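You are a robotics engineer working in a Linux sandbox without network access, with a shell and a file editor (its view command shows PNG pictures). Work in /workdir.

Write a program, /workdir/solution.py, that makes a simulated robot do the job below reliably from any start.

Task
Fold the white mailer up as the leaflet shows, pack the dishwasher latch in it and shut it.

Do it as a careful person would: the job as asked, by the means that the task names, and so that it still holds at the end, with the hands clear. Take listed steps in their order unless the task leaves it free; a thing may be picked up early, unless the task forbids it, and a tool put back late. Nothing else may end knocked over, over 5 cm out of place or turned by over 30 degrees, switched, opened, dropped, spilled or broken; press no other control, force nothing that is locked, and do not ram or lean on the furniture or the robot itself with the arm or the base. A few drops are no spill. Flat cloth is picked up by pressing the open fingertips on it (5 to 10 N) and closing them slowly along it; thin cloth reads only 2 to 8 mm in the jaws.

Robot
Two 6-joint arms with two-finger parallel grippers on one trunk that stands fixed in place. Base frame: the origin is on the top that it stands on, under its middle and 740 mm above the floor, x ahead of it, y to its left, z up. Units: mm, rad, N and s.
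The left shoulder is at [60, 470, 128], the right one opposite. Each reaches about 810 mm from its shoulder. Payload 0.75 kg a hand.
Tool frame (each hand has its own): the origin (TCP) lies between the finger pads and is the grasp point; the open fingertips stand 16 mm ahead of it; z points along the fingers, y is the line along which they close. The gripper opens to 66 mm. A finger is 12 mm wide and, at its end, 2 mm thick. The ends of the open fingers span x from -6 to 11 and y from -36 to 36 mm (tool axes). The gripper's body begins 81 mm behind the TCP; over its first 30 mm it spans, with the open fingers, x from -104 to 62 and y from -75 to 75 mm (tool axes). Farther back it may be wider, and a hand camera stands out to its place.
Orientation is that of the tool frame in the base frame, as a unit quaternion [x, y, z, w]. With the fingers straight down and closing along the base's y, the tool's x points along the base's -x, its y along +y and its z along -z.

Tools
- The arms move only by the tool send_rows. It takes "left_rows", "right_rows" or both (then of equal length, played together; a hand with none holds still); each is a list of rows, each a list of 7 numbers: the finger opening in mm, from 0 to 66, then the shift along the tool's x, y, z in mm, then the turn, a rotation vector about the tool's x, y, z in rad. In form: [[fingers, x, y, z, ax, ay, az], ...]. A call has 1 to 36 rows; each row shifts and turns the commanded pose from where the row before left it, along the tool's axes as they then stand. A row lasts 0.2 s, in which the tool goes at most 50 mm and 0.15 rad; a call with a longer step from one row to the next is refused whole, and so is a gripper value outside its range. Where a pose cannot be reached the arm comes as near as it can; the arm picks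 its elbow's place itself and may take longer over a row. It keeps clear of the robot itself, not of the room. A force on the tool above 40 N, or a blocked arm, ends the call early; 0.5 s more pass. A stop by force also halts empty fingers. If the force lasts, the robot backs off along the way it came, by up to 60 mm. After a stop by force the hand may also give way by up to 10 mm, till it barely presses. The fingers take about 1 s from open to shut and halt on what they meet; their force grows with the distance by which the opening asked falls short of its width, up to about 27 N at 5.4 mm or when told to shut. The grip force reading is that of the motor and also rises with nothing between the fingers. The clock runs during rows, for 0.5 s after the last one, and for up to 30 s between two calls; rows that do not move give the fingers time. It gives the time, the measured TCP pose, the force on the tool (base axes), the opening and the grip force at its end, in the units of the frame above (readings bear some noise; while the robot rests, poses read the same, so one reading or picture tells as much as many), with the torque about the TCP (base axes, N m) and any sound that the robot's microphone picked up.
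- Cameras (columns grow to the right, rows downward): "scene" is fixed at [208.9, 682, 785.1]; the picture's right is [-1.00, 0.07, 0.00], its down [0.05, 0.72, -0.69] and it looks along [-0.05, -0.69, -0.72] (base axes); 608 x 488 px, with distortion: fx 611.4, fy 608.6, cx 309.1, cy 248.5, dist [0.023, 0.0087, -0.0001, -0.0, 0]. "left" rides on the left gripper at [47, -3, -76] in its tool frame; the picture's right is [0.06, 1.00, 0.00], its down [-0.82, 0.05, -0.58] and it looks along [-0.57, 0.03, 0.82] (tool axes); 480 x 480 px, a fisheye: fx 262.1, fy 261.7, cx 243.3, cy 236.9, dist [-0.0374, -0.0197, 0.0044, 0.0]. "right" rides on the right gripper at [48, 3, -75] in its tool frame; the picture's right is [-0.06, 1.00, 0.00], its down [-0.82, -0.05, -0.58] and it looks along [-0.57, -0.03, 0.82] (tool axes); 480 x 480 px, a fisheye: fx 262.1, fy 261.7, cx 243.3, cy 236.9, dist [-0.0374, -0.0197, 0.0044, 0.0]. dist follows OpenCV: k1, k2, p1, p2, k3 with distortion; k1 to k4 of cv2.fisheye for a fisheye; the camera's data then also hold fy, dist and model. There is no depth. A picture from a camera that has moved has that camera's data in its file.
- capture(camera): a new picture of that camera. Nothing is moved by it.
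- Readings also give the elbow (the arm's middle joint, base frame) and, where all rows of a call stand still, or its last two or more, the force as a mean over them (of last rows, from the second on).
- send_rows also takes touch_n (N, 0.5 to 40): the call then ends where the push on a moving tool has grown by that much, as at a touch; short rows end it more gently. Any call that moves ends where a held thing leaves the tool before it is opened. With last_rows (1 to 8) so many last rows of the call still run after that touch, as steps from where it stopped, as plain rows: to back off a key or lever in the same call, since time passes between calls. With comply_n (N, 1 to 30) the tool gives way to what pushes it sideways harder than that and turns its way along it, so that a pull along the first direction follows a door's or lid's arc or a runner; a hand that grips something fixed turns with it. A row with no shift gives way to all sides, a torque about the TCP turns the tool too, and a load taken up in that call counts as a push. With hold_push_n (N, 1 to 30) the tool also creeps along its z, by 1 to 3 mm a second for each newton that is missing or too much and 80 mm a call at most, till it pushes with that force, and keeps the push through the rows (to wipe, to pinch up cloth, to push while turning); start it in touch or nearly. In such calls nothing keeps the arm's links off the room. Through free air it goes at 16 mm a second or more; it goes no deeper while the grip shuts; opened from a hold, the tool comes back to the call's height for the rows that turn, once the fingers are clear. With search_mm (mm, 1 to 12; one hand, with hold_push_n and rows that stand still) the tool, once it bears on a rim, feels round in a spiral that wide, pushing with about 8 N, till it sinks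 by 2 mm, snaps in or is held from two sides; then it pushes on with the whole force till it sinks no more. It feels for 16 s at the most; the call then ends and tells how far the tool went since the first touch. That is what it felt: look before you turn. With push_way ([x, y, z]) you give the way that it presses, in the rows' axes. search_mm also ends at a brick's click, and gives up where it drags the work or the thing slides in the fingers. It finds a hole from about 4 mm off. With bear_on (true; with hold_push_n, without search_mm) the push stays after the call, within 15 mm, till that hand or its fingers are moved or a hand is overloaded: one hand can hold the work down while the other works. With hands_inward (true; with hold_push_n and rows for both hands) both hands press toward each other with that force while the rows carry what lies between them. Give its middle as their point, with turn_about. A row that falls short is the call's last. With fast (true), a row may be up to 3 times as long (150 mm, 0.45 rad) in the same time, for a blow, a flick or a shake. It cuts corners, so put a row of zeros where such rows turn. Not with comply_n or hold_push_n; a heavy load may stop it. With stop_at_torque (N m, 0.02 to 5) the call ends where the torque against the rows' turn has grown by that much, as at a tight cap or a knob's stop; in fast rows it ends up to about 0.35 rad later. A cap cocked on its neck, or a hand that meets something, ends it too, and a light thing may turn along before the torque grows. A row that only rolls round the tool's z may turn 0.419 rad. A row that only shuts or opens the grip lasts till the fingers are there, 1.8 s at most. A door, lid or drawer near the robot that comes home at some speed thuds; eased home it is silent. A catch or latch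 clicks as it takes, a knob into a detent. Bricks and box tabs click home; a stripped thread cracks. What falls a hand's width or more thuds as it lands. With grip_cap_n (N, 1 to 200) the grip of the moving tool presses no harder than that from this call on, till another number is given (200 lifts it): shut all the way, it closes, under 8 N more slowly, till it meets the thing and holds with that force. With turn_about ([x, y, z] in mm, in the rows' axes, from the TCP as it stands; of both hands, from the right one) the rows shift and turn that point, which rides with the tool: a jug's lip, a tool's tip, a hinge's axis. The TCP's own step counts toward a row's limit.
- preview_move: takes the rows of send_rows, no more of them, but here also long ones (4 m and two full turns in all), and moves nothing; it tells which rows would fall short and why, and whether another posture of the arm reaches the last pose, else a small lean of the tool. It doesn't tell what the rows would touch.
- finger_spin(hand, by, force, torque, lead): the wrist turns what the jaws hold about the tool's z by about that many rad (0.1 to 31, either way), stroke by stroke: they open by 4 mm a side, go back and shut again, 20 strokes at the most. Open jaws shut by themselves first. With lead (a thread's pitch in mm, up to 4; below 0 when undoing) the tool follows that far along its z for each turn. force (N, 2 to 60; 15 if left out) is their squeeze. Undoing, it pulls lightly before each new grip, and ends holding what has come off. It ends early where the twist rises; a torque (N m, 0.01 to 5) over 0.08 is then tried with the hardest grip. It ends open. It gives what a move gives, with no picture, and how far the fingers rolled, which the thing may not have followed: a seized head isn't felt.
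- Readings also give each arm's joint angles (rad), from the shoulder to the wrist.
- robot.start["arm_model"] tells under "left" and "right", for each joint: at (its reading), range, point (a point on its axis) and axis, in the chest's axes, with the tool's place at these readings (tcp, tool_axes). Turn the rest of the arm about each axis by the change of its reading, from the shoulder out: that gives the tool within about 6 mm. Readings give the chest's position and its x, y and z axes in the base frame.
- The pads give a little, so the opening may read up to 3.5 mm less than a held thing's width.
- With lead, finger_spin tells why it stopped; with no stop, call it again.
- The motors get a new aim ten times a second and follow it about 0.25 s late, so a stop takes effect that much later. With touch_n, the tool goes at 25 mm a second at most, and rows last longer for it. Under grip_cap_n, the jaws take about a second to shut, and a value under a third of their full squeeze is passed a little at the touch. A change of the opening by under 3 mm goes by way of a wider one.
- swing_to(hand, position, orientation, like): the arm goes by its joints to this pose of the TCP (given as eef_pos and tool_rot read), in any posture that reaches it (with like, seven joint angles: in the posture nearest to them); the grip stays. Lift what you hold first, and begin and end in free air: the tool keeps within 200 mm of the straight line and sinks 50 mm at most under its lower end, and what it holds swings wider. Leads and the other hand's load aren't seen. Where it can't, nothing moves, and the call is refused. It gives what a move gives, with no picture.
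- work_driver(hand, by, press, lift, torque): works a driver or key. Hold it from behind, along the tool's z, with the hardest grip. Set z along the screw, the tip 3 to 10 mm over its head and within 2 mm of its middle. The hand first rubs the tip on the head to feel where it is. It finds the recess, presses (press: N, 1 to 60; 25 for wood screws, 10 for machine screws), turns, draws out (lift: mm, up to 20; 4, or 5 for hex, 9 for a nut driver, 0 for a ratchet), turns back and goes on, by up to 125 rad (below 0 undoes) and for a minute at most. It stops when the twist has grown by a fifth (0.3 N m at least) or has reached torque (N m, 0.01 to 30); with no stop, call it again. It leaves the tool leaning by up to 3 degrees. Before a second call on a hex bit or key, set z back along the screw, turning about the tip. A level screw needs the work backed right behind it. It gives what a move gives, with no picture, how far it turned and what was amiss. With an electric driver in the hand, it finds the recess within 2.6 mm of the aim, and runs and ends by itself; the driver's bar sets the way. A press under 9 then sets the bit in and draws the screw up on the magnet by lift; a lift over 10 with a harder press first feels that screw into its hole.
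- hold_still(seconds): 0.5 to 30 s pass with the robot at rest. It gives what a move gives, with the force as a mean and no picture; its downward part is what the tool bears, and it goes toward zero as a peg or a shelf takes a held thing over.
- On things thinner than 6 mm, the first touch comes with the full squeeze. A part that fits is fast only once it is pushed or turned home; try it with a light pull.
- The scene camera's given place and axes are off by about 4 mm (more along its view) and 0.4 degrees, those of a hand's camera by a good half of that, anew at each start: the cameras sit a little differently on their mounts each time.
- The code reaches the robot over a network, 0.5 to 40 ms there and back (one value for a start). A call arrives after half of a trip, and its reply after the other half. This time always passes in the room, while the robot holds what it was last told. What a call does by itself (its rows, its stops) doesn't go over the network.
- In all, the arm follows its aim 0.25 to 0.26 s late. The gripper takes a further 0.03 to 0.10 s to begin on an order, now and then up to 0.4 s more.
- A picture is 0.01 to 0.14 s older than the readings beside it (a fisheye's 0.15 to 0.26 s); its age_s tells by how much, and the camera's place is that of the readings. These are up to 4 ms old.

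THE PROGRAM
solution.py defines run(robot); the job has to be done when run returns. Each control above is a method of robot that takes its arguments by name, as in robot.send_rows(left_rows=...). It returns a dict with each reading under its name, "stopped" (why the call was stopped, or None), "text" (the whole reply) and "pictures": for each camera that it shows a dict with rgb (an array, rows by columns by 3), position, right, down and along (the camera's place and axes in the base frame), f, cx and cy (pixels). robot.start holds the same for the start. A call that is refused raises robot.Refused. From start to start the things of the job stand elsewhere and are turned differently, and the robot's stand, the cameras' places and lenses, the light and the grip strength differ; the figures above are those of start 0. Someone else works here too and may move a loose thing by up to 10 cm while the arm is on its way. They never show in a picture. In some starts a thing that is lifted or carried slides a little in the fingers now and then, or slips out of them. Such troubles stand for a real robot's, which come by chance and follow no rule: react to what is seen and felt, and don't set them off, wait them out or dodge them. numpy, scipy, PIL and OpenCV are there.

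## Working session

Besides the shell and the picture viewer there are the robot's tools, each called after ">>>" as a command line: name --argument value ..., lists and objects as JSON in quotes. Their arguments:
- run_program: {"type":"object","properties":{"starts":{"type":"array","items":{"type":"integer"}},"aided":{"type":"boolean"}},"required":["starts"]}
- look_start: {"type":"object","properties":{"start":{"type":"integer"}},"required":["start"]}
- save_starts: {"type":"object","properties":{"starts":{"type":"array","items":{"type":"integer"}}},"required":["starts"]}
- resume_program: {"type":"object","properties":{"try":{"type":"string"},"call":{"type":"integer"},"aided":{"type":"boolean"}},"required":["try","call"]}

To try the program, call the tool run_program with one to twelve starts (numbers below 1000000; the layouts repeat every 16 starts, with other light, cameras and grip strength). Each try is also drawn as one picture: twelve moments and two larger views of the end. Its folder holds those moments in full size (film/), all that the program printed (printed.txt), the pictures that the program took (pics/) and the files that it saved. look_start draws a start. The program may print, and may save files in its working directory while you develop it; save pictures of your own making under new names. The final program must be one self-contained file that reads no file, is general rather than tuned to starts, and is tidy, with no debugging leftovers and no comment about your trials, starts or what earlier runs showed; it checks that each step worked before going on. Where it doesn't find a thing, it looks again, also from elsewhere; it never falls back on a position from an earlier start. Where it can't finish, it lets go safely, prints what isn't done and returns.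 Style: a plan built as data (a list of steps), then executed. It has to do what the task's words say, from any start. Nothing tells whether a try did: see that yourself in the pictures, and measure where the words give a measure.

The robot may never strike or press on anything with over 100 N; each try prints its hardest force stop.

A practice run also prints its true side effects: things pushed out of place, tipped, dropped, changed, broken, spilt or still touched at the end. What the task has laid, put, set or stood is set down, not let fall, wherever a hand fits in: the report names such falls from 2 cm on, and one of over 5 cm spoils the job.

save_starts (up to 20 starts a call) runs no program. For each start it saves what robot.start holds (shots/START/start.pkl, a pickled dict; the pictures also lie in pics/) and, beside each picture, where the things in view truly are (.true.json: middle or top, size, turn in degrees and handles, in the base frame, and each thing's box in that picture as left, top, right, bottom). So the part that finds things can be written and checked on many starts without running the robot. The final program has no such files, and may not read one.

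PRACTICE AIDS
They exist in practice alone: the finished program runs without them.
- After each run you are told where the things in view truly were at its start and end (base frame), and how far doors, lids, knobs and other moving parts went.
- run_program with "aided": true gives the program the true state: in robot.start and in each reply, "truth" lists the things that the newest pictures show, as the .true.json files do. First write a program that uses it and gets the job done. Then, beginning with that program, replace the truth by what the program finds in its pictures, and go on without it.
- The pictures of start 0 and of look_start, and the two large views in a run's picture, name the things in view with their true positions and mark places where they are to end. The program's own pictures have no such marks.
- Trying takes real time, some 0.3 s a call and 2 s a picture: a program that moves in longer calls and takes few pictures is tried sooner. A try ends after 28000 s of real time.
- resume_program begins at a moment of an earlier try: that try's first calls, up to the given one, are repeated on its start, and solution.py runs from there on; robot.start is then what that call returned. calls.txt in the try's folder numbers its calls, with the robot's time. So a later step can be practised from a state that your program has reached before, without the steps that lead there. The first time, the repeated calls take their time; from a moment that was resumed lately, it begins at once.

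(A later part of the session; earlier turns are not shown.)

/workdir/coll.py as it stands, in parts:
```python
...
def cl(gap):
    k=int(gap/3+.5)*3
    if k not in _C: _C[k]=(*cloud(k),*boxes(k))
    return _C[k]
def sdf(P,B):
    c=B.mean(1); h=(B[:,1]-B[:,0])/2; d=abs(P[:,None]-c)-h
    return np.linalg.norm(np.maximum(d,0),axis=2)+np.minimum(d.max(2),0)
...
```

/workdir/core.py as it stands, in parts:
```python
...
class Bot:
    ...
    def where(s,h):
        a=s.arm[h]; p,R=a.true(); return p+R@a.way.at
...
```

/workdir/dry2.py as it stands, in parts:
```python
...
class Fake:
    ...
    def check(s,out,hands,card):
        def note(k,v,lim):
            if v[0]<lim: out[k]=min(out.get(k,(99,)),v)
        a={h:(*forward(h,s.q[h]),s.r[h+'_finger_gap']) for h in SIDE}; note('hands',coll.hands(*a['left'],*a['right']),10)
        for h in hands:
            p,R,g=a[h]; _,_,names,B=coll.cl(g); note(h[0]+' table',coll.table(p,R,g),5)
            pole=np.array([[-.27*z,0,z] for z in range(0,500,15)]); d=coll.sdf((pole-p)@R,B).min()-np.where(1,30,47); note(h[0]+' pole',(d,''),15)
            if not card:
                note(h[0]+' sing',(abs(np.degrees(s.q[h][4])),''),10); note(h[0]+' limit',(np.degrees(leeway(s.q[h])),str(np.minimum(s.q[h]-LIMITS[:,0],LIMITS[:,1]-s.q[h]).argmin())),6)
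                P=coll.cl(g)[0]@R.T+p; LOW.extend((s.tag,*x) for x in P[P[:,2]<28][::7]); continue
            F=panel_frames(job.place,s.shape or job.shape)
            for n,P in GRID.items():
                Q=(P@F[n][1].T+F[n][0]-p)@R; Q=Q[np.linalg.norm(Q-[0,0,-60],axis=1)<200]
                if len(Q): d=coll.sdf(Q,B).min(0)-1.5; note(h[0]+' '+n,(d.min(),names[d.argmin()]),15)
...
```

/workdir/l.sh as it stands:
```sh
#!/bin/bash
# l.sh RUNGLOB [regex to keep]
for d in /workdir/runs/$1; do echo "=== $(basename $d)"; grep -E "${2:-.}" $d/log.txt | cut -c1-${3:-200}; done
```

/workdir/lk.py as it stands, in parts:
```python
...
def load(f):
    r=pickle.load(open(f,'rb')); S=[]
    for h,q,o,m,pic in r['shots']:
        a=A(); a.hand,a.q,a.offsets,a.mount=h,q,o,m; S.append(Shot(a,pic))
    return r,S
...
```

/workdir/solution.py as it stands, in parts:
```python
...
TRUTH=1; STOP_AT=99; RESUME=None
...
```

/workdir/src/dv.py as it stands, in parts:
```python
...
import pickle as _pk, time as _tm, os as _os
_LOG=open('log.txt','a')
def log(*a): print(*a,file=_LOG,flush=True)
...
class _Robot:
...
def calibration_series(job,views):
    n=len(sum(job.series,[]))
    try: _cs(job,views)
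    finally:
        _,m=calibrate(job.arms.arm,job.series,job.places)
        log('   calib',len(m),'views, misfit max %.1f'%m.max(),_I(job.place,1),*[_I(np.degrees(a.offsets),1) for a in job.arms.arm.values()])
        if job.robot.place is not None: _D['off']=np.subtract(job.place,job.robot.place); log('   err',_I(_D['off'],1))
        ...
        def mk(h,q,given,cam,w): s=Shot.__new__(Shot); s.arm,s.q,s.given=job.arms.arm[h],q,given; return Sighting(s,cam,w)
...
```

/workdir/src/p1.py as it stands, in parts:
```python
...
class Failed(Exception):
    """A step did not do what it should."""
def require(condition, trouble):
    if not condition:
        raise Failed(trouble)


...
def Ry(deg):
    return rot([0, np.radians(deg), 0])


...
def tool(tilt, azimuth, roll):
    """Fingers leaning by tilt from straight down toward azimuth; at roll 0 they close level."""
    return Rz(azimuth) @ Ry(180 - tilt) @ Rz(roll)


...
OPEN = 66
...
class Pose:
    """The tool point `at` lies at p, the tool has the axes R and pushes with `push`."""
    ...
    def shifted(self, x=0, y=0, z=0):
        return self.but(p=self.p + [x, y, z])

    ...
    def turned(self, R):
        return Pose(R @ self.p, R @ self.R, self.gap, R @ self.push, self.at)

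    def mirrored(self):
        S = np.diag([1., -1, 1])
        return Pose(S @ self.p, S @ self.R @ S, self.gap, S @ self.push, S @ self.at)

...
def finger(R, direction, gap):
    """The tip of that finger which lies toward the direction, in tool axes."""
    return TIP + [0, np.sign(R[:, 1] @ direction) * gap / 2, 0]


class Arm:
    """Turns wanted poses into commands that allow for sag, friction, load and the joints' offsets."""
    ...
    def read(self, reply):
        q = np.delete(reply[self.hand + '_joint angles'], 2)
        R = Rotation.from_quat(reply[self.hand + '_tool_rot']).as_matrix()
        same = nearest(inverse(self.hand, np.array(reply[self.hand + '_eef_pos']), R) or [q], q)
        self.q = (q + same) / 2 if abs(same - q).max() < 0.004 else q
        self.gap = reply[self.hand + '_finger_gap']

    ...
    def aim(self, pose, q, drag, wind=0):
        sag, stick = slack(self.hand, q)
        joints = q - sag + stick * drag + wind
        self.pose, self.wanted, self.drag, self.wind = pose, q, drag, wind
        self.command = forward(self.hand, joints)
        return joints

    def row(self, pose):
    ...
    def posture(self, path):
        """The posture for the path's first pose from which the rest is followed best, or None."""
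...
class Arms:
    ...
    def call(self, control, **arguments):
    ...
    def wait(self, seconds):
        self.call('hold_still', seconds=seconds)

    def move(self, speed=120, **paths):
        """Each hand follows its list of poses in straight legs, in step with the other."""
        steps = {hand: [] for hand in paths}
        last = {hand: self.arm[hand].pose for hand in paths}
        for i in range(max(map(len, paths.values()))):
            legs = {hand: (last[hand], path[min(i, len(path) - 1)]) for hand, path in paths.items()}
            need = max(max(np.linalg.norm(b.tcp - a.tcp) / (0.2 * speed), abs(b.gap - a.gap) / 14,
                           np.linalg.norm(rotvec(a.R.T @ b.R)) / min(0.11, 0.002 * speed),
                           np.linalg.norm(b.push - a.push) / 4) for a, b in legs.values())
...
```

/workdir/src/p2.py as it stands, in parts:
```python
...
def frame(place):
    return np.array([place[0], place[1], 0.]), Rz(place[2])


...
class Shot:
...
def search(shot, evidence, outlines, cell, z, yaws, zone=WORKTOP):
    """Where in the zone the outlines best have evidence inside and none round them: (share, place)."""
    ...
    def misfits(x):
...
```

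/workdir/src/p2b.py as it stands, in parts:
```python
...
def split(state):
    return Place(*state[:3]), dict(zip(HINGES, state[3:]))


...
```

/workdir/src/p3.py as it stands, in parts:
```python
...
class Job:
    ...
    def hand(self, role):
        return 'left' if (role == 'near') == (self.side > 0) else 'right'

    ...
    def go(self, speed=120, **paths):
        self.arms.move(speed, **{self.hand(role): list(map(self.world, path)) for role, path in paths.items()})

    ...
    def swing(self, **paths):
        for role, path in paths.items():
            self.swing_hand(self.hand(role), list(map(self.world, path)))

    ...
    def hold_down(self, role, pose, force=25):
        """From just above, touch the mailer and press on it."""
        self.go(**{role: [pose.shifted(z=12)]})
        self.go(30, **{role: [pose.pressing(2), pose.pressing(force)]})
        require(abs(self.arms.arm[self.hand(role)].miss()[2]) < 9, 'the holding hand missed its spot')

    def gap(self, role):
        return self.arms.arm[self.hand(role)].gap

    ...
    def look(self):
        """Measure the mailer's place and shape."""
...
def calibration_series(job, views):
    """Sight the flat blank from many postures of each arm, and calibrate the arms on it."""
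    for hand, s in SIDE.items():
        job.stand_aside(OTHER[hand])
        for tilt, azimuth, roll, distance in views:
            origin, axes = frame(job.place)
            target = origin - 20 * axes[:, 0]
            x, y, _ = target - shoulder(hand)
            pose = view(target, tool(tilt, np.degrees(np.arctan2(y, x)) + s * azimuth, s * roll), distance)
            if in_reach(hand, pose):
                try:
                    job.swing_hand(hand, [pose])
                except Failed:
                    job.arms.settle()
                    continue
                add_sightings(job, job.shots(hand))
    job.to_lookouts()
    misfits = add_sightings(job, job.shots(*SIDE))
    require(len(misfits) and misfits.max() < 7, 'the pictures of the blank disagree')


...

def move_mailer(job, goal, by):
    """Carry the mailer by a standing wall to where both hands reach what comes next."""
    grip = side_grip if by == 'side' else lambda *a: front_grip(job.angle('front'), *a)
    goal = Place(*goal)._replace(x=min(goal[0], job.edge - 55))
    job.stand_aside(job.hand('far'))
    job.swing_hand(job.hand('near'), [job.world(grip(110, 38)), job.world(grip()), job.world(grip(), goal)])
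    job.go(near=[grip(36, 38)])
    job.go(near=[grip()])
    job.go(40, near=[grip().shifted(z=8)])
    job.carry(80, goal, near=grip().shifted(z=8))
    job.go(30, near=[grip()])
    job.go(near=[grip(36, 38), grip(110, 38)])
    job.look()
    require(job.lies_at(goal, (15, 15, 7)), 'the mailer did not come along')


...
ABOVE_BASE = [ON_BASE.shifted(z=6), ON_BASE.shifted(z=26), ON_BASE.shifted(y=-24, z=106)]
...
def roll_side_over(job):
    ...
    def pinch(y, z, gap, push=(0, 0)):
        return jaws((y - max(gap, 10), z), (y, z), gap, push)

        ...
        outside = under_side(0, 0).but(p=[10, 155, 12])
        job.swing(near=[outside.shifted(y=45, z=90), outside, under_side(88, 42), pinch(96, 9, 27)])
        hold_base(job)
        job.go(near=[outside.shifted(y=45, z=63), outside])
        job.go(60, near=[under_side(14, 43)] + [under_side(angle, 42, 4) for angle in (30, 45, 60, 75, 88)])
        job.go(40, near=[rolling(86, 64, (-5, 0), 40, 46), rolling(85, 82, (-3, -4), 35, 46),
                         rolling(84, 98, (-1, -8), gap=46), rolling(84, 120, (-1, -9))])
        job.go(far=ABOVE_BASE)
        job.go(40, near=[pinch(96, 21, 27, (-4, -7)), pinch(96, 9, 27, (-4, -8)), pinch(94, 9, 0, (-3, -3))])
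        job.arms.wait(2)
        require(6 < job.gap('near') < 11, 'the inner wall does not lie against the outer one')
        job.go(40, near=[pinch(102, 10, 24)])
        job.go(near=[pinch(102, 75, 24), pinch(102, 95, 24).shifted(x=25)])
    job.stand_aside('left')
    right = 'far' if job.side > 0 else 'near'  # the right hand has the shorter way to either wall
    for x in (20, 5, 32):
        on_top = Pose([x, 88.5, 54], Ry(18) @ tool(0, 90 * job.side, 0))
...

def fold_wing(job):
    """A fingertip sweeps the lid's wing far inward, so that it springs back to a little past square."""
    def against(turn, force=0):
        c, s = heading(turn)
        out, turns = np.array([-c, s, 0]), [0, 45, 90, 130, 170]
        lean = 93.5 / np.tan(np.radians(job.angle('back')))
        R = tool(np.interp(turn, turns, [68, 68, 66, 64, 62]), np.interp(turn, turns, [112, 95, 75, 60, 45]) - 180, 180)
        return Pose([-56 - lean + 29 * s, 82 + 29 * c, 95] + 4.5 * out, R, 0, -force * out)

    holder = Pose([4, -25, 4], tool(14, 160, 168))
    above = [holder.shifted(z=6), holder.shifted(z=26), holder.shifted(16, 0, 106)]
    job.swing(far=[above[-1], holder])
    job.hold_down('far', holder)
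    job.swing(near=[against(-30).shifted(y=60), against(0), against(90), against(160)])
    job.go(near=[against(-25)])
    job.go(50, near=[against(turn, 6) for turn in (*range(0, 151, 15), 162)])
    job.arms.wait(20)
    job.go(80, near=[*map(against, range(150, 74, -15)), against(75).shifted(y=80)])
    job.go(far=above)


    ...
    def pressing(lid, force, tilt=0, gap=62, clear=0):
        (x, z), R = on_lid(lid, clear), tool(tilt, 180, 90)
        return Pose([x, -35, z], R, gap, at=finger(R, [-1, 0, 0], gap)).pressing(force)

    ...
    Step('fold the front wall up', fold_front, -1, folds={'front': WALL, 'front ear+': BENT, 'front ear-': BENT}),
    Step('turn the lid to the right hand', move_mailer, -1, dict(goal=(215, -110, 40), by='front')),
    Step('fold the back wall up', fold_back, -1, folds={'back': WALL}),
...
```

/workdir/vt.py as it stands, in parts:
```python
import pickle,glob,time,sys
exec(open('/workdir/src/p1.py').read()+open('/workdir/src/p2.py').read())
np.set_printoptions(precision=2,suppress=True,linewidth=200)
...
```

```bash
cd /workdir; for s in 17 29 27 28 18; do echo == $s; sed -n '/^-- 10/,/^-- 11\|FAILED/p' runs/069_start$s/log.txt | sed -E 's/ (FE-|BE-|W.|L|Tk|[TIO]-)-?[0-9]+//g' | cut -c1-150 | head -24; done;  sed -n '/^-- 14/,/^-- 15\|FAILED/p' runs/069_start18/log.txt | sed -E 's/ (FE\+|BE\+|W.|L|Tk|[TIO]\+)-?[0-9]+//g' | cut -c1-150 | head -24
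```

```text
== 17
-- 10 roll the left wall over, after call 265 
     go 269 f(-1 -1 -0)g0.0 (219 -111 -25) FE+80 F84 O+18 T+54 BE+92 B79
     go 270 f(-1 -1 2)g0.0 (220 -111 -25) FE+80 F84 O+18 T+54 BE+92 B79
     go 271 n(-1 0 0)g65.7 (220 -111 -25) FE+80 F84 O+18 T+54 BE+92 B79
     go 272 n(2 3 -2)g66.1 (220 -111 -25) FE+89 F83 O+88 T+54 BE+92 B79
     go 273 n(-0 1 -4)g41.4 (220 -111 -25) FE+94 F83 O+90 T+73 I+53 BE+95 B81
     go 274 f(-1 1 -1)g0.0 (220 -111 -25) FE+94 F83 O+90 T+76 I+51 BE+93 B82
     go 275 n(-1 -2 -2)g8.4 (217 -116 -26) FE+90 F83 O+90 T+70 I+110 BE+90 B83
     go 277 n(1 1 -1)g24.3 (218 -115 -26) FE+90 F83 O+90 T+70 I+108 BE+90 B83
     go 278 n(1 1 -0)g24.3 (218 -115 -26) FE+90 F83 O+90 T+70 I+108 BE+90 B83
     go 282 f(-1 0 -0)g0.0 (218 -115 -26) FE+90 F83 O+90 T+70 I+108 BE+90 B83
     go 283 f(-0 0 4)g0.0 (218 -115 -26) FE+90 F83 O+90 T+70 I+108 BE+90 B83
     go 284 f(0 -0 0)g0.0 (217 -116 -26) FE+90 F83 O+90 T+70 I+108 BE+90 B83
     go 286 f(-0 0 0)g0.0 (217 -116 -26) FE+90 F83 O+90 T+70 I+108 BE+90 B83
     go 287 f(-0 0 4)g0.0 (217 -116 -26) FE+90 F83 O+90 T+70 I+108 BE+90 B83
     go 288 f(0 1 0)g0.0 (217 -117 -26) FE+90 F83 O+90 T+70 I+108 BE+90 B83
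     go 290 f(-0 0 -0)g0.0 (217 -117 -26) FE+90 F83 O+90 T+70 I+108 BE+90 B83
     go 291 f(-1 0 4)g0.0 (217 -117 -26) FE+90 F83 O+90 T+71 I+107 BE+90 B83
     go 292 f(1 0 -1)g0.0 (216 -118 -26) FE+90 F83 O+90 T+70 I+108 BE+90 B83
   FAILED 292 the tabs did not click home (216 -118 -26) FE+90 F83 O+90 T+70 I+108 BE+90 B83
-- 10 roll the left wall over, after call 301 
     go 305 f(-1 -0 0)g0.0 (216 -118 -26) FE+90 F83 O+90 T+70 I+108 BE+90 B83
     go 306 f(-0 0 4)g0.0 (216 -118 -26) FE+90 F83 O+90 T+71 I+107 BE+89 B83
     go 307 f(1 0 -1)g0.0 (216 -119 -26) FE+90 F83 O+90 T+70 I+108 BE+90 B83
== 29
-- 10 roll the left wall over, after call 260 
     go 264 f(-1 -1 0)g0.0 (207 -120 -26) F86 B79 FE+93 O+14 T+59 BE+90
     go 265 f(-1 -2 1)g0.0 (207 -119 -26) F86 B79 FE+93 O+14 T+59 BE+90
     go 266 n(-1 -0 0)g65.8 (207 -119 -26) F86 B79 FE+93 O+14 T+59 BE+90
     go 267 n(3 2 0)g66.0 (207 -119 -26) F86 B79 FE+93 O+86 T+59 BE+90
     go 268 n(-2 2 -7)g56.4 (207 -119 -26) F86 B81 FE+93 O+87 T+75 BE+89 I+49
     go 269 f(1 1 1)g0.0 (207 -119 -26) F86 B81 FE+93 O+87 T+77 BE+89 I+55
     go 270 n(-2 0 -3)g8.2 (207 -121 -26) F86 B83 FE+90 O+90 T+70 BE+90 I+110
     go 272 n(-1 0 -1)g24.5 (207 -120 -26) F86 B83 FE+90 O+90 T+70 BE+90 I+109
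     go 273 n(2 2 0)g24.5 (207 -120 -26) F86 B83 FE+90 O+90 T+70 BE+90 I+109
     go 277 f(1 1 0)g0.0 (207 -120 -26) F86 B83 FE+90 O+90 T+70 BE+90 I+109
     go 278 f(1 -0 2)g0.0 (207 -120 -26) F86 B83 FE+90 O+90 T+70 BE+90 I+108
     go 279 f(1 -2 -0)g0.0 (207 -121 -26) F86 B83 FE+90 O+90 T+70 BE+90 I+108
     go 281 f(-2 -0 -0)g0.0 (207 -121 -26) F86 B83 FE+90 O+90 T+70 BE+90 I+108
     go 282 f(-2 -1 2)g0.0 (207 -121 -26) F86 B83 FE+90 O+90 T+70 BE+90 I+108
     go 283 f(-1 1 0)g0.0 (207 -123 -26) F86 B83 FE+90 O+90 T+70 BE+90 I+108
     go 285 f(-1 -1 -1)g0.0 (207 -123 -26) F86 B83 FE+90 O+90 T+70 BE+90 I+108
     go 286 f(-0 -1 2)g0.0 (207 -122 -26) F86 B83 FE+90 O+90 T+70 BE+90 I+108
     go 287 f(-0 -0 -1)g0.0 (207 -123 -26) F86 B83 FE+90 O+90 T+70 BE+90 I+108
   FAILED 287 the tabs did not click home (207 -123 -26) F86 B83 FE+90 O+90 T+70 BE+90 I+108
-- 10 roll the left wall over, after call 296 
     go 300 f(1 -2 -0)g0.0 (207 -123 -26) F86 B83 FE+90 O+90 T+70 BE+90 I+108
     go 301 f(1 -2 2)g0.0 (207 -122 -26) F86 B83 FE+90 O+90 T+71 BE+90 I+107
     go 302 f(2 -2 -1)g0.0 (206 -123 -26) F86 B83 FE+90 O+90 T+70 BE+90 I+108
== 27
-- 10 roll the left wall over, after call 333 
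     go 337 f(0 -1 -1)g0.0 (206 -122 -26) T+58 O+15 FE+94 BE+89 F86 B77
     go 338 f(0 -3 -1)g0.0 (206 -122 -26) T+58 O+15 FE+94 BE+89 F86 B77
     go 339 n(-1 -0 1)g65.9 (206 -122 -26) T+58 O+15 FE+94 BE+89 F86 B77
     go 340 n(3 2 1)g65.9 (206 -122 -26) T+57 O+84 FE+94 BE+89 F86 B77
     go 341 n(-1 -0 -3)g41.0 (206 -122 -26) I+65 T+63 O+88 FE+94 BE+90 F86 B78
     go 342 f(-0 -1 -1)g0.0 (206 -122 -26) I+64 T+66 O+87 FE+94 BE+89 F86 B79
     go 343 n(-0 -2 1)g9.0 (205 -125 -26) t1 I+116 T+63 O+90 FE+90 BE+90 F86 B80
     go 345 n(-0 0 0)g24.1 (210 -116 -26) I+97 T+65 O+90 FE+90 BE+90 F86 B82
     go 346 n(1 2 -0)g24.1 (246 -126 -24) t34 I+92 T+68 O+88 FE+89 BE+89 F83 B82
     go 350 f(-1 0 1)g0.0 (312 433 40) I+62 T+53 O+50 FE+88 BE+86 F82 B78
     go 351 f(1 -13 -25)g0.0 (312 433 40) I+62 T+53 O+50 FE+88 BE+86 F82 B78
   FAILED 351 the holding hand missed its spot (312 433 40) I+62 T+53 O+50 FE+88 BE+86 F82 B78
== 28
-- 10 roll the left wall over, after call 259 
     go 263 f(-1 -2 -1)g0.0 (214 -113 -24) FE+80 F84 T+59 O+18 BE+91 B77
     go 264 f(-2 -2 0)g0.0 (214 -112 -24) FE+80 F84 T+59 O+18 BE+91 B77
     go 265 n(-0 -0 -1)g65.9 (214 -112 -24) FE+80 F84 T+59 O+18 BE+91 B77
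     go 266 n(3 2 -1)g65.9 (214 -112 -24) FE+89 F83 T+58 O+85 BE+91 B77
     go 267 n(0 2 -3)g42.1 (214 -112 -24) FE+90 F83 T+64 I+65 O+87 BE+89 B78
     go 268 f(1 -1 0)g0.0 (214 -112 -24) FE+90 F83 T+66 I+65 O+87 BE+89 B79
     go 269 n(-0 -3 0)g8.3 (212 -117 -24) FE+90 F83 T+61 I+118 O+90 BE+90 B81
     go 271 n(-1 0 0)g24.5 (216 -105 -24) FE+90 F83 T+66 I+96 O+90 BE+90 B82
     go 272 n(-1 3 1)g24.5 (251 -114 -22) t34 FE+89 F82 T+70 I+91 O+88 BE+89 B82
   heard 273 thud, thud
     go 276 f(-2 -1 -2)g0.0 (417 432 2) t137 FE+89 F82 T+70 I+91 O+88 BE+89 B82
     go 277 f(-0 -12 -25)g0.0 (417 432 2) t137 FE+89 F82 T+70 I+91 O+88 BE+89 B82
   FAILED 277 the holding hand missed its spot (417 432 2) t137 FE+89 F82 T+70 I+91 O+88 BE+89 B82
== 18
-- 10 roll the left wall over, after call 260 
     go 264 f(0 -1 -0)g0.0 (218 -116 -25) F87 B79 FE+92 O+14 T+57 BE+90
     go 265 f(-1 -1 0)g0.0 (218 -116 -25) F87 B79 FE+92 O+14 T+57 BE+90
     go 266 n(-1 -0 0)g66.0 (218 -116 -25) F87 B79 FE+92 O+14 T+57 BE+90
     go 267 n(3 2 1)g66.0 (218 -116 -25) F87 B79 FE+92 O+84 T+57 BE+90
     go 268 n(-1 1 -4)g41.2 (218 -116 -25) F87 B80 FE+92 O+87 T+72 BE+89 I+58
     go 269 f(1 -1 -1)g0.0 (218 -116 -25) F86 B81 FE+92 O+87 T+75 BE+89 I+58
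     go 270 n(-2 -4 -0)g8.4 (215 -119 -26) F86 B82 FE+90 O+90 T+70 BE+90 I+110
     go 272 n(-0 1 -0)g23.6 (217 -118 -26) F86 B83 FE+90 O+90 T+72 BE+90 I+107
     go 273 n(2 2 -0)g23.6 (217 -118 -26) F86 B83 FE+90 O+90 T+72 BE+90 I+107
     go 277 f(-1 0 1)g0.0 (217 -118 -26) F86 B83 FE+90 O+90 T+72 BE+90 I+107
   heard 278 click, click
     go 278 f(-1 -1 0)g0.0 (217 -118 -26) F86 B84 FE+90 O+90 T+86 BE+90 I+94
     go 279 f(2 -0 0)g0.0 (217 -119 -26) F86 B84 FE+89 O+89 T+87 BE+89 I+92
   saw 285 q0.98 err (-5.7 1.5 0.3) | true (217 -119 -26) F86 B84 FE+89 O+89 T+87 BE+89 I+92
-- 11 turn the right side to the hands, after call 285 
-- 14 roll the right wall over, after call 354 
     go 359 f(-1 -1 -1)g0.0 (229 1 26) FE-82 O-17 T-60 F86 BE-90 B88
     go 360 f(-3 -1 1)g0.0 (230 1 26) FE-82 O-17 T-60 F86 BE-90 B88
     go 361 n(-1 0 -1)g66.0 (230 1 26) FE-82 O-17 T-60 F86 BE-90 B88
     go 362 n(1 3 -1)g66.0 (229 1 26) FE-89 O-83 T-59 F86 BE-90 B88
   STOP 363 stopped in row 9 (right hand): the held thing left the tool; the commanded pose is now the measured one
   STOP 365 stopped (right hand): the held thing left the tool; the commanded pose is now the measured one
     go 367 n(0 2 -3)g41.2 (230 1 26) FE-89 O-85 T-82 F86 I-45 BE-90 B88
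     go 368 f(2 0 -1)g0.0 (230 1 26) FE-89 O-85 T-83 F86 I-46 BE-90 B88
     go 369 n(-0 -2 -0)g8.4 (228 4 26) FE-90 O-90 T-74 F86 I-107 BE-90 B88
     go 371 n(-1 0 -1)g23.6 (229 3 26) FE-90 O-90 T-80 F86 I-99 BE-90 B88
     go 372 n(-0 1 -2)g23.6 (229 3 26) FE-90 O-90 T-80 F86 I-99 BE-90 B88
     go 377 n(0 -0 -0)g0.0 (229 3 26) FE-90 O-90 T-80 F86 I-99 BE-90 B88
   heard 378 click, click
     go 378 n(-0 -1 -0)g0.0 (229 3 26) FE-90 O-90 T-89 F86 I-92 BE-90 B88
     go 379 n(-1 0 -1)g0.0 (229 3 26) FE-89 O-89 T-89 F86 I-90 BE-90 B88
   saw 385 q0.97 err (-5.0 1.7 -0.8) | true (229 3 26) FE-89 O-89 T-89 F86 I-90 BE-90 B88
-- 15 fold the right wing in, after call 385 
```

```bash
cd /workdir
./l.sh '069_start19' 'calib|err|saw|FAILED|refused' 200; ./l.sh '069_*' 'calib|OVERRIDE' 100 | grep -v '^--' | awk '{printf "%s | ", substr($0,1,62)} /===/{print ""}' | sed 's/   calib//g; s/views, misfit max//g' | cut -c1-200; ./l.sh '069_start27' 'SHORT|FAILED|^-- [5-8]' 200
```

```text
=== 069_start19
   calib 22 views, misfit max 2.0 (177.5 -110.7 -11.7) (0.1 0.1 0.4 -0.7 1.4 -0.5) (-0.8 -0.4 -0.0 3.6 1.4 -2.5)
   err (-6.5 3.3 0.3)
   saw 98 q0.99 err (-6.4 3.9 -0.3) | true (283 -165 2) 
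-- 3 refine the calibration, after call 98 
   calib 33 views, misfit max 12.3 (277.5 -161.6 1.8) (0.0 -0.0 0.5 -0.7 1.4 -0.5) (-0.8 -0.3 -0.1 3.6 1.4 -2.4)
   err (-5.5 3.4 -0.2)
   FAILED 136 the pictures of the blank disagree (283 -165 2) 
   saw 143 q0.98 err (-6.4 2.9 -0.3) | true (283 -165 2) 
-- 3 refine the calibration, after call 143 
   calib 33 views, misfit max 11.5 (277.5 -161.5 1.8) (0.0 -0.0 0.5 -0.7 1.4 -0.5) (-0.8 -0.3 -0.1 3.6 1.4 -2.4)
   err (-5.5 3.5 -0.2)
   FAILED 181 the pictures of the blank disagree (283 -165 2) 
   saw 188 q0.99 err (-6.0 3.5 -0.3) | true (283 -165 2) 
-- 3 refine the calibration, after call 188 
   calib 33 views, misfit max 10.9 (277.5 -161.7 1.8) (0.0 -0.0 0.5 -0.7 1.4 -0.5) (-0.8 -0.3 -0.1 3.6 1.4 -2.4)
   err (-5.5 3.3 -0.2)
   FAILED 226 the pictures of the blank disagree (283 -165 2) 
=== 069_start16 | 
 24  1.7 (147.5 -11.4 -6.5) (-0.4 -0. |  34  4.9 (254.9 -174.7 -1.4) (-0.5 -0 | === 069_start17 | 
 22  3.6 (158.1 -120.3 10.5) (1.7 0.6 |  32  3.3 (242.5 -165.3 2.4) (1.6 0.6  |    OVERRIDE | === 069_start18 | 
 24  1.6 (220.9 16.9 26.7) (-0.1 -0.3 |  35  3.6 (290.1 -173.4 -1.7) (-0.1 -0 | === 069_start19 | 
 22  2.0 (177.5 -110.7 -11.7) (0.1 0. |  33  12.3 (277.5 -161.6 1.8) (0.0 -0. |  33  11.5 (277.5 -161.5 1.8) (0.0 -0. |  33  10.9 (277.5 -161.7 1.8) (0.0 -0. | === 069_start22 | 
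 22  1.4 (152.3 -111.4 20.5) (-0.1 -0 |  32  2.6 (241.8 -169.4 4.2) (-0.2 -0. | === 069_start23 | 
 22  2.4 (195.1 -85.2 -24.2) (-0.2 -0 |  32  3.0 (251.9 -161.1 -2.4) (-0.3 -0 | === 069_start24 | 
 22  2.0 (122.0 -152.5 -9.0) (0.2 -0. |  32  2.3 (211.0 -164.0 0.5) (0.1 -0.5 |    OVERRIDE |    OVERRIDE | === 069_start25 | 
 22  1.7 (235.0 -40.7 11.3) (0.4 -0.1 |  33  4.0 (288.8 -168.7 -1.3) (0.3 -0. | === 069_start27 | 
 22  2.1 (205.7 -148.5 -31.9) (-1.1 - |  33  2.6 (283.9 -161.5 -4.7) (-1.1 -0 |    OVERRIDE |    OVERRIDE | === 069_start28 | 
 21  2.2 (128.6 -202.7 11.5) (0.7 -0. |  31  3.8 (202.4 -166.1 3.9) (0.7 -0.1 |    OVERRIDE |    OVERRIDE | === 069_start29 | 
 24  2.1 (202.4 -15.8 35.0) (-0.4 -0. |  35  2.1 (293.8 -172.5 0.5) (-0.4 -0. |    OVERRIDE |    OVERRIDE | === 069_start31 | 
 22  2.4 (196.2 -150.8 14.2) (-0.4 -0 |  32  2.7 (250.3 -164.0 2.0) (-0.4 -0. | 
=== 069_start27
-- 5 turn the lid to the right hand, after call 155 
-- 6 fold the back wall up, after call 170 
   SHORT 189 left hand out of reach, approached as far as the arm can: row 1 (row 1: the arm would meet the robot's body; short by 4.0 mm and 0.0 rad)
   SHORT 193 left hand out of reach, approached as far as the arm can: row 2 (row 2: the arm would meet the robot's body; short by 4.0 mm and 0.0 rad)
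   SHORT 197 left hand out of reach, approached as far as the arm can: row 1 (row 1: the arm would meet the robot's body; short by 6.0 mm and 0.017 rad)
   SHORT 201 left hand out of reach, approached as far as the arm can: row 1 (row 1: the arm would meet the robot's body; short by 7.0 mm and 0.017 rad)
   SHORT 205 left hand out of reach, approached as far as the arm can: row 1 (row 1: the arm would meet the robot's body; short by 7.0 mm and 0.017 rad)
   SHORT 209 left hand out of reach, approached as far as the arm can: row 1 (row 1: the arm would meet the robot's body; short by 7.0 mm and 0.017 rad)
   SHORT 213 left hand out of reach, approached as far as the arm can: row 1 (row 1: the arm would meet the robot's body; short by 7.0 mm and 0.017 rad)
   SHORT 217 left hand out of reach, approached as far as the arm can: row 1 (row 1: the arm would meet the robot's body; short by 7.0 mm and 0.017 rad)
   SHORT 221 left hand out of reach, approached as far as the arm can: row 1 (row 1: the arm would meet the robot's body; short by 8.0 mm and 0.017 rad)
   FAILED 221 a pose is out of reach (208 -109 39) FE+-10 F86 B37 FE--10 W-6
-- 6 fold the back wall up, after call 231 
   SHORT 250 left hand out of reach, approached as far as the arm can: row 2 (row 2: the arm would meet the robot's body; short by 7.0 mm and 0.0 rad)
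-- 7 turn the left side to the hands, after call 266 
-- 8 fold the left ears in, after call 281 
   FAILED 351 the holding hand missed its spot (312 433 40) I+62 T+53 O+50 FE+88 BE+86 F82 B78 FE--10 W-3
-- 7 turn the left side to the hands, after call 360 
   FAILED 361 the right hand cannot reach (312 433 40) I+62 T+53 O+50 FE+88 BE+86 F82 B78 FE--10 W-3
   RECOVER FAILED 361 the right hand cannot reach
-- 7 turn the left side to the hands, after call 368 
   FAILED 369 the right hand cannot reach (312 433 40) I+62 T+53 O+50 FE+88 BE+86 F82 B78 FE--10 W-3
   RECOVER FAILED 369 the right hand cannot reach
```

```bash
cd /workdir; sed -n '/^-- 18/,$p' runs/069_start18/log.txt | sed -E 's/ (FE.|BE.|[TIO][-+])-?[0-9]+//g' | cut -c1-160; grep -h "saw" runs/069_*/log.txt | cut -d'|' -f1 | grep '/' | sed -E 's/ FE[-+]-?[0-9]+\/-1[0-9]//g' | grep '/' | cut -c1-100 | head -40
```

```text
-- 18 pack the latch, after call 440 
   latch 444 0.61 (88 276 -9) true [97.0, 273.0, 12.0, -6.0]
   latch 447 0.66 (86 274 -6) true [97.0, 273.0, 12.0, -6.0]
   saw 460 q0.96 err (-5.3 2.5 0.1)/89 | true (198 -37 -24) F86 B91 W-96 W+91
-- 19 crease the lid, after call 460 
     go 465 n(-1 -1 0)g0.0 (198 -37 -24) F86 B91 W-96 W+91
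     go 466 n(-1 -1 1)g0.0 (198 -37 -24) F86 B91 W-96 W+91
     go 467 f(-0 1 1)g40.0 (198 -37 -24) F86 B91 W-96 W+91
     go 468 f(1 1 -1)g2.2 (198 -37 -24) F86 B91 W-96 W+91
     go 469 f(6 2 -1)g2.2 (198 -37 -24) F86 B91 W-96 W+91 Tk87
     go 470 f(1 1 1)g2.0 (198 -37 -24) F86 B91 W-96 L56 W+91 Tk43
     go 472 f(0 1 0)g2.0 (198 -37 -24) F86 B92 W-96 L26 W+91 Tk43
     go 473 f(0 0 0)g30.4 n(0 1 -1)g0.0 (198 -36 -24) F86 B92 W-96 L26 W+91 Tk43
   saw 480 q0.92 err (-7.2 2.5 -0.0) | true (198 -36 -24) F86 B92 W-96 L26 W+91 Tk43
-- 20 shut the lid, after call 480 
     go 486 n(-1 -1 -1)g0.0 (198 -36 -24) F86 B92 W-96 L26 W+91 Tk43
     go 487 n(-2 -1 1)g0.0 (198 -36 -24) F86 B92 W-96 L26 W+91 Tk43
     go 488 f(-0 0 1)g66.0 (198 -36 -24) F86 B92 W-96 L26 W+91 Tk43
     go 489 f(-1 -3 -4)g61.8 (197 -36 -25) F86 B92 W-96 L91 W+91 Tk88
     go 491 f(-0 1 1)g61.6 (197 -36 -25) F86 B92 W-96 L91 W+91 Tk88
     go 492 f(0 -0 -1)g61.6 n(-0 1 -1)g0.0 (197 -35 -24) F86 B92 W-96 L91 W+91 Tk88
   saw 500 q0.95 err (-7.3 2.8 -0.2) L84/91 Tk102/88 | true (197 -35 -24) F86 B92 W-96 L91 W+91 Tk88
-- end after call 500 (197 -35 -24) F86 B92 W-96 L91 W+91 Tk88
   saw 301 q0.98 err (-7.0 -1.0 0.1) FE+82/90 BE+82/90 T+101/70 I+63/108 
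   saw 324 q0.97 err (-7.0 -1.0 0.1) FE+82/90 BE+81/90 T+80/70 I+96/107 
   saw 325 q0.98 err (-4.7 2.3 -0.1) FE-84/76 
   saw 460 q0.96 err (-5.3 2.5 0.1) O-82/89 
   saw 500 q0.95 err (-7.3 2.8 -0.2) L84/91 Tk102/88 
   saw 325 q0.97 err (5.6 1.9 0.7) T+100/70 I+61/108 
   saw 348 q0.98 err (5.8 1.8 0.3) T+100/70 I+61/108 
   saw 296 q0.97 err (0.7 0.1 0.3) T+100/70 I+62/108 
   saw 319 q0.97 err (0.9 -0.7 0.3) T+100/70 I+62/107 
```

```bash
cd /workdir; cat > t18.py <<'E'
import pickle,numpy as np,coll,glob,re
exec(''.join(open(f'/workdir/src/{f}.py').read() for f in('p1','p2','p3')))
pole=np.array([[-.27*z,0,z] for z in range(-30,500,5)]); up=np.array([[0,0,z] for z in range(-30,500,5)])
for s in (16,22,23,25,27,31,17,18,24,28,29):
    S=pickle.load(open(f'runs/069_start{s}/state06.pkl','rb')); L=open(f'runs/069_start{s}/log.txt').read(); m=re.search(r'SHORT.*?row (\d+).*short by ([\d.]+)',L)
    a=Arm.__new__(Arm); a.hand='left'; a.offsets=S['cal']['left'][0]; a.grip=34
    o,ax=frame(S['place']); P=Pose([17,-122,4],tool(32,90,180),34).mirrored().turned(ax).shifted(*o)
    q=a.posture([P]); a.aim(P,q,np.zeros(6)); out=[]
    for f in (0,10,25):
        a.row(P.pressing(f)); p,R=a.command; _,_,names,B=coll.cl(34)
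        d=coll.sdf((pole-p)@R,B); d2=coll.sdf((up-p)@R,B); out.append(f'{d.min():.0f}{names[d.min(0).argmin()]}@{pole[d.min(1).argmin(),2]:.0f}/{d2.min():.0f}')
    print(s,np.round(S['place']),m and m.groups(),out)
E
python3 t18.py; cat coll.py | head -30
```

```text
16 [ 212. -109.   40.] ('7', '5.0') ['52rail@60/35', '51rail@40/37', '51rail@20/42']
22 [ 213. -110.   40.] ('8', '5.0') ['52rail@65/34', '51rail@45/37', '51rail@25/41']
23 [ 214. -109.   40.] ('8', '4.0') ['55rail@80/34', '54rail@45/39', '54rail@25/44']
25 [ 213. -109.   40.] ('8', '3.0') ['57rail@75/36', '56rail@40/41', '56rail@25/46']
27 [ 213. -110.   40.] ('1', '4.0') ['43rail@80/21', '42rail@45/27', '41rail@30/31']
31 [ 215. -109.   40.] ('8', '4.0') ['53rail@75/32', '52rail@40/37', '52rail@25/42']
17 [ 213. -107.   40.] None ['71rail@85/45', '67rail@50/48', '65rail@30/51']
18 [ 215. -109.   40.] None ['53rail@80/30', '51rail@50/35', '50rail@30/39']
24 [ 212. -111.   40.] ('7', '4.0') ['57rail@60/39', '57rail@40/42', '56rail@20/47']
28 [ 211. -109.   40.] None ['61rail@75/39', '60rail@50/44', '60rail@20/49']
29 [ 213. -109.   40.] None ['51rail@80/29', '50rail@50/34', '49rail@25/39']
"""offline clearance model of the two hands"""
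import numpy as np, kin
def boxes(gap):
    B={'rail':((-35,-75,-105),(25,75,-72)),'block':((-112,-30,-140),(-35,30,-79)),'eye':((25,-20,-110),(66,20,-66)),'wrist':((-35,-35,-235),(35,35,-105))}
    for s in(1,-1):
        for k,d in enumerate(range(0,88,8)):
            w=min(6+d*.29,26); a=gap/2+d*.07; t=gap/2+2+min(d,70)*.42; y=sorted((s*a,s*t))
            B[f'finger{s}_{k}']=((2.5-w,y[0],16-d-8),(2.5+w,y[1],16-d))
    return list(B),np.array(list(B.values()),float)
def cloud(gap):
    names,B=boxes(gap); P=[];N=[]
    for n,(a,b) in zip(names,B):
        g=np.stack(np.meshgrid(*[np.linspace(a[i],b[i],max(2,int((b[i]-a[i])/10)+2)) for i in range(3)]),-1).reshape(-1,3)
        g=g[((g==a)|(g==b)).any(1)]; P.append(g); N+=[n]*len(g)
    return np.vstack(P),np.array(N)
_C={}
def cl(gap):
    k=int(gap/3+.5)*3
    if k not in _C: _C[k]=(*cloud(k),*boxes(k))
    return _C[k]
def sdf(P,B):
    c=B.mean(1); h=(B[:,1]-B[:,0])/2; d=abs(P[:,None]-c)-h
    return np.linalg.norm(np.maximum(d,0),axis=2)+np.minimum(d.max(2),0)
def hands(pl,Rl,gl,pr,Rr,gr):
    P,N,_,_=cl(gl); _,_,names,B=cl(gr)
    Q=(P@Rl.T+pl-pr)@Rr; k=np.linalg.norm(Q-[0,0,-90],axis=1)<220
    if not k.any(): return 99,''
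    d=sdf(Q[k],B); i,j=np.unravel_index(d.argmin(),d.shape); return d[i,j],f'L.{N[k][i]}-R.{names[j]}'
def table(p,R,g):
    P,N,_,_=cl(g); k=P[:,2]<-15; z=P[k]@R[2]+p[2]; return z.min(),N[k][z.argmin()]
```

```bash
cd /workdir; python3 - <<'E'
p='src/p3.py'; s=open(p).read()
old=s[s.index("        job.go(40, near=[pinch(96, 21, 27, (-4, -7))"):s.index("def fold_wing")]
new='''        job.go(40, near=[pinch(96, 21, 27, (-4, -7)), pinch(96, 12, 27, (-4, -8))])
        job.go(40, near=[pinch(95, 12, 0, (0, -8))])
        job.arms.wait(2)
        shut = 6 < job.gap('near') < 11
        job.arms.limit_grip(job.hand('near'), 9)  # lightly gripped, the inner wall is stroked down into its slots
        job.go(20, near=[pinch(95, 12, 0, (0, -16)), pinch(95, 4, 0, (0, -22))])
        job.arms.wait(1)
        job.go(20, near=[pinch(98, 4, 16, (0, -10))])
        job.arms.limit_grip(job.hand('near'), 200)
        job.go(40, near=[pinch(101, 12, 24), pinch(101, 12, OPEN)], far=[ABOVE_BASE[-1].shifted(y=-50)])
        job.go(near=[pinch(101, 75, OPEN), pinch(101, 90, OPEN).shifted(x=25)])
        job.look()
        require(shut, 'the inner wall does not lie against the outer one')
    right = 'far' if job.side > 0 else 'near'  # the right hand has the shorter way to either wall
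    for x, y in ((20, 86), (5, 84), (32, 88)):
        on_top = Pose([x, y, 54], Ry(18) @ tool(0, 90 * job.side, 0))
        job.swing(**{right: [on_top.shifted(15, 0, 40), on_top]})
        job.hold_down(right, on_top, 28)
        job.go(**{right: [on_top.shifted(z=6), on_top.shifted(15, 0, 46)]})
        if job.arms.clicks > clicks:
            job.shape = job.expected
            return
    raise Failed('the tabs did not click home')


'''
s=s.replace(old,new)
s=s.replace("def move_mailer(job, goal, by):","def move_mailer(job, goal, by, inset=55):").replace("job.edge - 55))","job.edge - inset))")
s=s.replace("dict(goal=(215, -110, 40), by='front')","dict(goal=(238, -110, 40), by='front', inset=32)")
s=s.replace("require(len(misfits) and misfits.max() < 7,","require(len(misfits) and (misfits > 7).sum() < 3,")
open(p,'w').write(s)
p='src/p1.py'; s=open(p).read()
s=s.replace('''    def move(self, speed=120, **paths):''','''    def limit_grip(self, hand, force):
        self.call('send_rows', grip_cap_n=force, **{hand + '_rows': [[self.arm[hand].grip, 0, 0, 0, 0, 0, 0]]})

    def move(self, speed=120, **paths):''')
open(p,'w').write(s)
p='dry2.py'; s=open(p).read()
s=s.replace("d=coll.sdf((pole-p)@R,B).min()-np.where(1,30,47); note(h[0]+' pole',(d,''),15)","d=(coll.sdf((pole-p)@R,B).min(1)-np.where(pole[:,2]<110,55,30)); note(h[0]+' pole',(d.min(),'@%d'%pole[d.argmin(),2]),15)")
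open(p,'w').write(s)
p='src/dv.py'; s=open(p).read()
s=s.replace("_LOG=open","if RESUME: RESUME=RESUME.replace('@',re.search(r'start(\\d+)',_os.getcwd())[1])\n_LOG=open")
open(p,'w').write(s)
E
cat > mk.sh <<'E'
#!/bin/bash
# mk.sh final | mk.sh TRUTH(0/1) STOP_AT [RESUME state file, @ = start number]
cd /workdir
cat src/p1.py src/p2.py src/p2b.py src/p3.py > solution.py
[ "$1" = final ] && exit
r=None; [ -n "$3" ] && r="'/workdir/$3'" && python3 -c "
import pickle,glob
print('resume at',[(f.split('/')[-2],pickle.load(open(f,'rb'))['call']) for f in sorted(glob.glob($r.replace('@','*')))])"
echo "TRUTH=$1; STOP_AT=${2:-99}; RESUME=$r" >> solution.py; cat src/dv.py >> solution.py
E
python3 dry2.py 9 366 2>&1 | cut -c1-220 | tail -22;  python3 dry2.py 12 269 2>&1 | cut -c1-220 | tail -22; ./mk.sh 1 11 runs/069_start@/state10.pkl
```

```text
  0 _fm 19 views
  3 refine_calibration 10 views
  4 fold_front rows 73: r table finger1_4 -6
  9 crease_side rows 162: r limit 5 4
  9 crease_side rows 163: r limit 5 3
  18 pack_latch rows 352: l lid rail 13
  18 pack_latch rows 353: l base finger1_0 2; l front finger1_7 2; l lid rail 10; l wing- block 14
  20 shut_lid SWING r 377: r pole @330 8
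dry done 389 calls
  0 _fm 18 views
  2 slide_to_edge rows 42: l pole @45 14
  3 refine_calibration 9 views
  4 fold_front rows 67: l pole @90 13
  4 fold_front rows 68: l pole @75 10
  4 fold_front rows 70: r table finger1_4 -5
  4 fold_front rows 74: l pole @90 15
  9 crease_side rows 159: r limit 5 4
  9 crease_side rows 160: r limit 5 3
  18 pack_latch rows 349: l lid rail 13
  18 pack_latch rows 350: l base finger1_0 2; l front finger1_7 2; l lid rail 10; l wing- block 14
  20 shut_lid SWING r 374: r pole @330 8
dry done 386 calls
resume at [('069_start17', 265), ('069_start18', 260), ('069_start24', 289), ('069_start27', 333), ('069_start28', 259), ('069_start29', 260)]
```

>>> resume_program --try "069_start28" --call 259 --aided true

```text
start 28: the program ran to its end; ended at 573 s after 45 calls; force stops 0; side effects: none; picture: runs/070_start28/film.png
truly, at the start (base frame, mm): white mailer middle [130.0, -202.0, 2.0], turned 102.0 degrees; dishwasher latch middle [60.0, 148.0, 12.0], turned 100.0 degrees; white mailer inside top [126.0, -203.0, 3.0], turned 102.0 degrees; white mailer right front ear middle [185.0, -74.0, 2.0], turned to -0.0 degrees (shut 90.0, open 0.0); white mailer front wall middle [210.0, -185.0, 2.0], turned to 0.0 degrees (shut 90.0, open 0.0); white mailer right wall top middle [99.0, -58.0, 2.0], turned to 0.0 degrees (shut 90.0, open 0.0); white mailer right inner wall middle [93.0, -30.0, 2.0], turned to 0.0 degrees (shut 90.0, open 0.0); white mailer right outer wall middle [105.0, -86.0, 2.0], turned to -0.0 degrees (shut 90.0, open 0.0); white mailer right back ear middle [27.0, -107.0, 2.0], turned to 0.0 degrees (shut 90.0, open 0.0); white mailer left front ear middle [233.0, -298.0, 2.0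], turned to -0.0 degrees (shut 90.0, open 0.0); white mailer left inner wall middle [167.0, -375.0, 2.0], turned to 0.0 degrees (shut 90.0, open 0.0); white mailer back wall middle [50.0, -220.0, 2.0], turned to -0.0 degrees (shut 90.0, open 0.0); white mailer left wall top middle [161.0, -347.0, 2.0], turned to 0.0 degrees (shut 90.0, open 0.0); white mailer left outer wall middle [155.0, -319.0, 2.0], turned to -0.0 degrees (shut 90.0, open 0.0); white mailer right lid wing middle [-51.0, -138.0, 2.0], turned to 0.0 degrees (shut 90.0, open 0.0); white mailer left back ear middle [75.0, -331.0, 2.0], turned to 0.0 degrees (shut 90.0, open 0.0)
truly, at the end (base frame, mm): white mailer middle [214.0, -114.0, 2.0], turned 65.0 degrees; dishwasher latch middle [85.0, 292.0, 12.0], turned 133.0 degrees; white mailer inside top [210.0, -113.0, 3.0], turned 65.0 degrees; white mailer right lid wing middle [194.0, 5.0, 108.0], turned to 1.6 degrees (shut 90.0, open 0.0); white mailer tuck flap middle [145.0, -83.0, 183.0], turned to 0.2 degrees (shut 90.0, open 0.0); white mailer right wall top middle [251.0, -32.0, 53.0], turned to 84.3 degrees (shut 90.0, open 0.0); white mailer lid middle [152.0, -86.0, 107.0], turned to 0.1 degrees (shut 90.0, open 0.0); white mailer left lid wing middle [112.0, -178.0, 109.0], turned to 5.9 degrees (shut 90.0, open 0.0); white mailer left front ear middle [224.0, -245.0, 25.0], turned to -12.1 degrees (shut 90.0, open 0.0); white mailer right outer wall middle [253.0, -29.0, 27.0], turned to 89.4 degrees (shut 90.0, open 0.0); white mailer right inner wall middle [250.0, -36.0, 28.0], turned to 94.9 degrees (shut 90.0, open 0.0); white mailer right front ear middle [283.0, -47.0, 28.0], turned to 89.4 degrees (shut 90.0, open 0.0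); white mailer front wall middle [268.0, -139.0, 27.0], turned to 83.8 degrees (shut 90.0, open 0.0); white mailer left outer wall middle [164.0, -223.0, 2.0], turned to 0.2 degrees (shut 90.0, open 0.0); white mailer back wall middle [160.0, -90.0, 27.0], turned to 83.8 degrees (shut 90.0, open 0.0); white mailer left wall top middle [152.0, -249.0, 2.0], turned to 1.1 degrees (shut 90.0, open 0.0)
truly, parts that move: white mailer right front ear turns from 90 (shut) to 0 (open) degrees: -0 at the start, -26.4 to 157.9 on the way, 89.4 at the end; white mailer front wall turns from 90 (shut) to 0 (open) degrees: 0 at the start, 0 to 145.6 on the way, 83.8 at the end; white mailer right wall top turns from 90 (shut) to 0 (open) degrees: 0 at the start, -0.2 to 101.1 on the way, 84.3 at the end; white mailer right inner wall turns from 90 (shut) to 0 (open) degrees: 0 at the start, 0 to 112.3 on the way, 94.9 at the end; white mailer right outer wall turns from 90 (shut) to 0 (open) degrees: -0 at the start, -0.1 to 90 on the way, 89.4 at the end; white mailer right back ear turns from 90 (shut) to 0 (open) degrees: 0 at the start, -3.8 to 152.6 on the way, 89.4 at the end; white mailer left front ear turns from 90 (shut) to 0 (open) degrees: -0 at the start, -26.4 to -0 on the way, -12.1 at the end; white mailer left inner wall turns from 90 (shut) to 0 (open) degrees: 0 at the start, 0 to 1.3 on the way, 1.2 at the end
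Trying to roll the left wall over: the left hand cannot reach.
```

>>> resume_program --try "069_start17" --call 265 --aided true

```text
start 17: the program ran to its end; ended at 564 s after 38 calls; force stops 0; side effects: none; picture: runs/071_start17/film.png
truly, at the start (base frame, mm): white mailer middle [165.0, -120.0, 2.0], turned 101.0 degrees; dishwasher latch middle [149.0, 223.0, 12.0], turned -95.0 degrees; white mailer inside top [161.0, -121.0, 3.0], turned 101.0 degrees; white mailer right front ear middle [223.0, 8.0, 2.0], turned to -0.0 degrees (shut 90.0, open 0.0); white mailer front wall middle [246.0, -105.0, 2.0], turned to 0.0 degrees (shut 90.0, open 0.0); white mailer right outer wall middle [143.0, -3.0, 2.0], turned to -0.0 degrees (shut 90.0, open 0.0); white mailer right wall top middle [138.0, 25.0, 2.0], turned to 0.0 degrees (shut 90.0, open 0.0); white mailer right inner wall middle [132.0, 53.0, 2.0], turned to 0.0 degrees (shut 90.0, open 0.0); white mailer left front ear middle [266.0, -217.0, 2.0], turned to -0.0 degrees (shut 90.0, open 0.0); white mailer left inner wall middle [198.0, -293.0, 2.0], turned to 0.0 degrees (shut 90.0, open 0.0); white mailer left wall top middle [193.0, -265.0, 2.0], turned to 0.0 degrees (shut 90.0, open 0.0); white mailer left outer wall middle [187.0, -237.0, 2.0], turned to -0.0 degrees (shut 90.0, open 0.0); white mailer right back ear middle [65.0, -22.0, 2.0], turned to 0.0 degrees (shut 90.0, open 0.0); white mailer back wall middle [85.0, -135.0, 2.0], turned to -0.0 degrees (shut 90.0, open 0.0); white mailer left back ear middle [107.0, -247.0, 2.0], turned to 0.0 degrees (shut 90.0, open 0.0); white mailer right lid wing middle [-15.0, -52.0, 2.0], turned to 0.0 degrees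 (shut 90.0, open 0.0)
truly, at the end (base frame, mm): white mailer middle [221.0, -113.0, 2.0], turned 64.0 degrees; dishwasher latch middle [98.0, 287.0, 12.0], turned -50.0 degrees; white mailer inside top [217.0, -111.0, 3.0], turned 64.0 degrees; white mailer right lid wing middle [205.0, 7.0, 109.0], turned to 3.2 degrees (shut 90.0, open 0.0); white mailer tuck flap middle [153.0, -79.0, 183.0], turned to -0.0 degrees (shut 90.0, open 0.0); white mailer lid middle [160.0, -83.0, 107.0], turned to 0.4 degrees (shut 90.0, open 0.0); white mailer right wall top middle [260.0, -31.0, 53.0], turned to 84.7 degrees (shut 90.0, open 0.0); white mailer left lid wing middle [117.0, -174.0, 109.0], turned to 4.2 degrees (shut 90.0, open 0.0); white mailer left front ear middle [228.0, -243.0, 25.0], turned to -10.9 degrees (shut 90.0, open 0.0); white mailer right outer wall middle [262.0, -28.0, 27.0], turned to 89.4 degrees (shut 90.0, open 0.0); white mailer right inner wall middle [259.0, -35.0, 28.0], turned to 94.5 degrees (shut 90.0, open 0.0); white mailer right front ear middle [292.0, -47.0, 28.0], turned to 89.4 degrees (shut 90.0, open 0.0); white mailer front wall middle [274.0, -138.0, 27.0], turned to 83.8 degrees (shut 90.0, open 0.0); white mailer left outer wall middle [169.0, -220.0, 2.0], turned to 0.2 degrees (shut 90.0, open 0.0); white mailer back wall middle [168.0, -87.0, 27.0], turned to 83.8 degrees (shut 90.0, open 0.0); white mailer left wall top middle [156.0, -245.0, 2.0], turned to 1.0 degrees (shut 90.0, open 0.0)
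truly, parts that move: white mailer right front ear turns from 90 (shut) to 0 (open) degrees: -0 at the start, -24.5 to 159.3 on the way, 89.4 at the end; white mailer front wall turns from 90 (shut) to 0 (open) degrees: 0 at the start, 0 to 144.9 on the way, 83.8 at the end; white mailer right outer wall turns from 90 (shut) to 0 (open) degrees: -0 at the start, -0.1 to 90 on the way, 89.4 at the end; white mailer right wall top turns from 90 (shut) to 0 (open) degrees: 0 at the start, 0 to 95.4 on the way, 84.7 at the end; white mailer right inner wall turns from 90 (shut) to 0 (open) degrees: 0 at the start, 0 to 109.5 on the way, 94.5 at the end; white mailer left front ear turns from 90 (shut) to 0 (open) degrees: -0 at the start, -24.5 to -0 on the way, -10.9 at the end; white mailer left inner wall turns from 90 (shut) to 0 (open) degrees: 0 at the start, 0 to 1.1 on the way, 1 at the end; white mailer left wall top turns from 90 (shut) to 0 (open) degrees: 0 at the start, 0 to 1.5 on the way, 1 at the end
```

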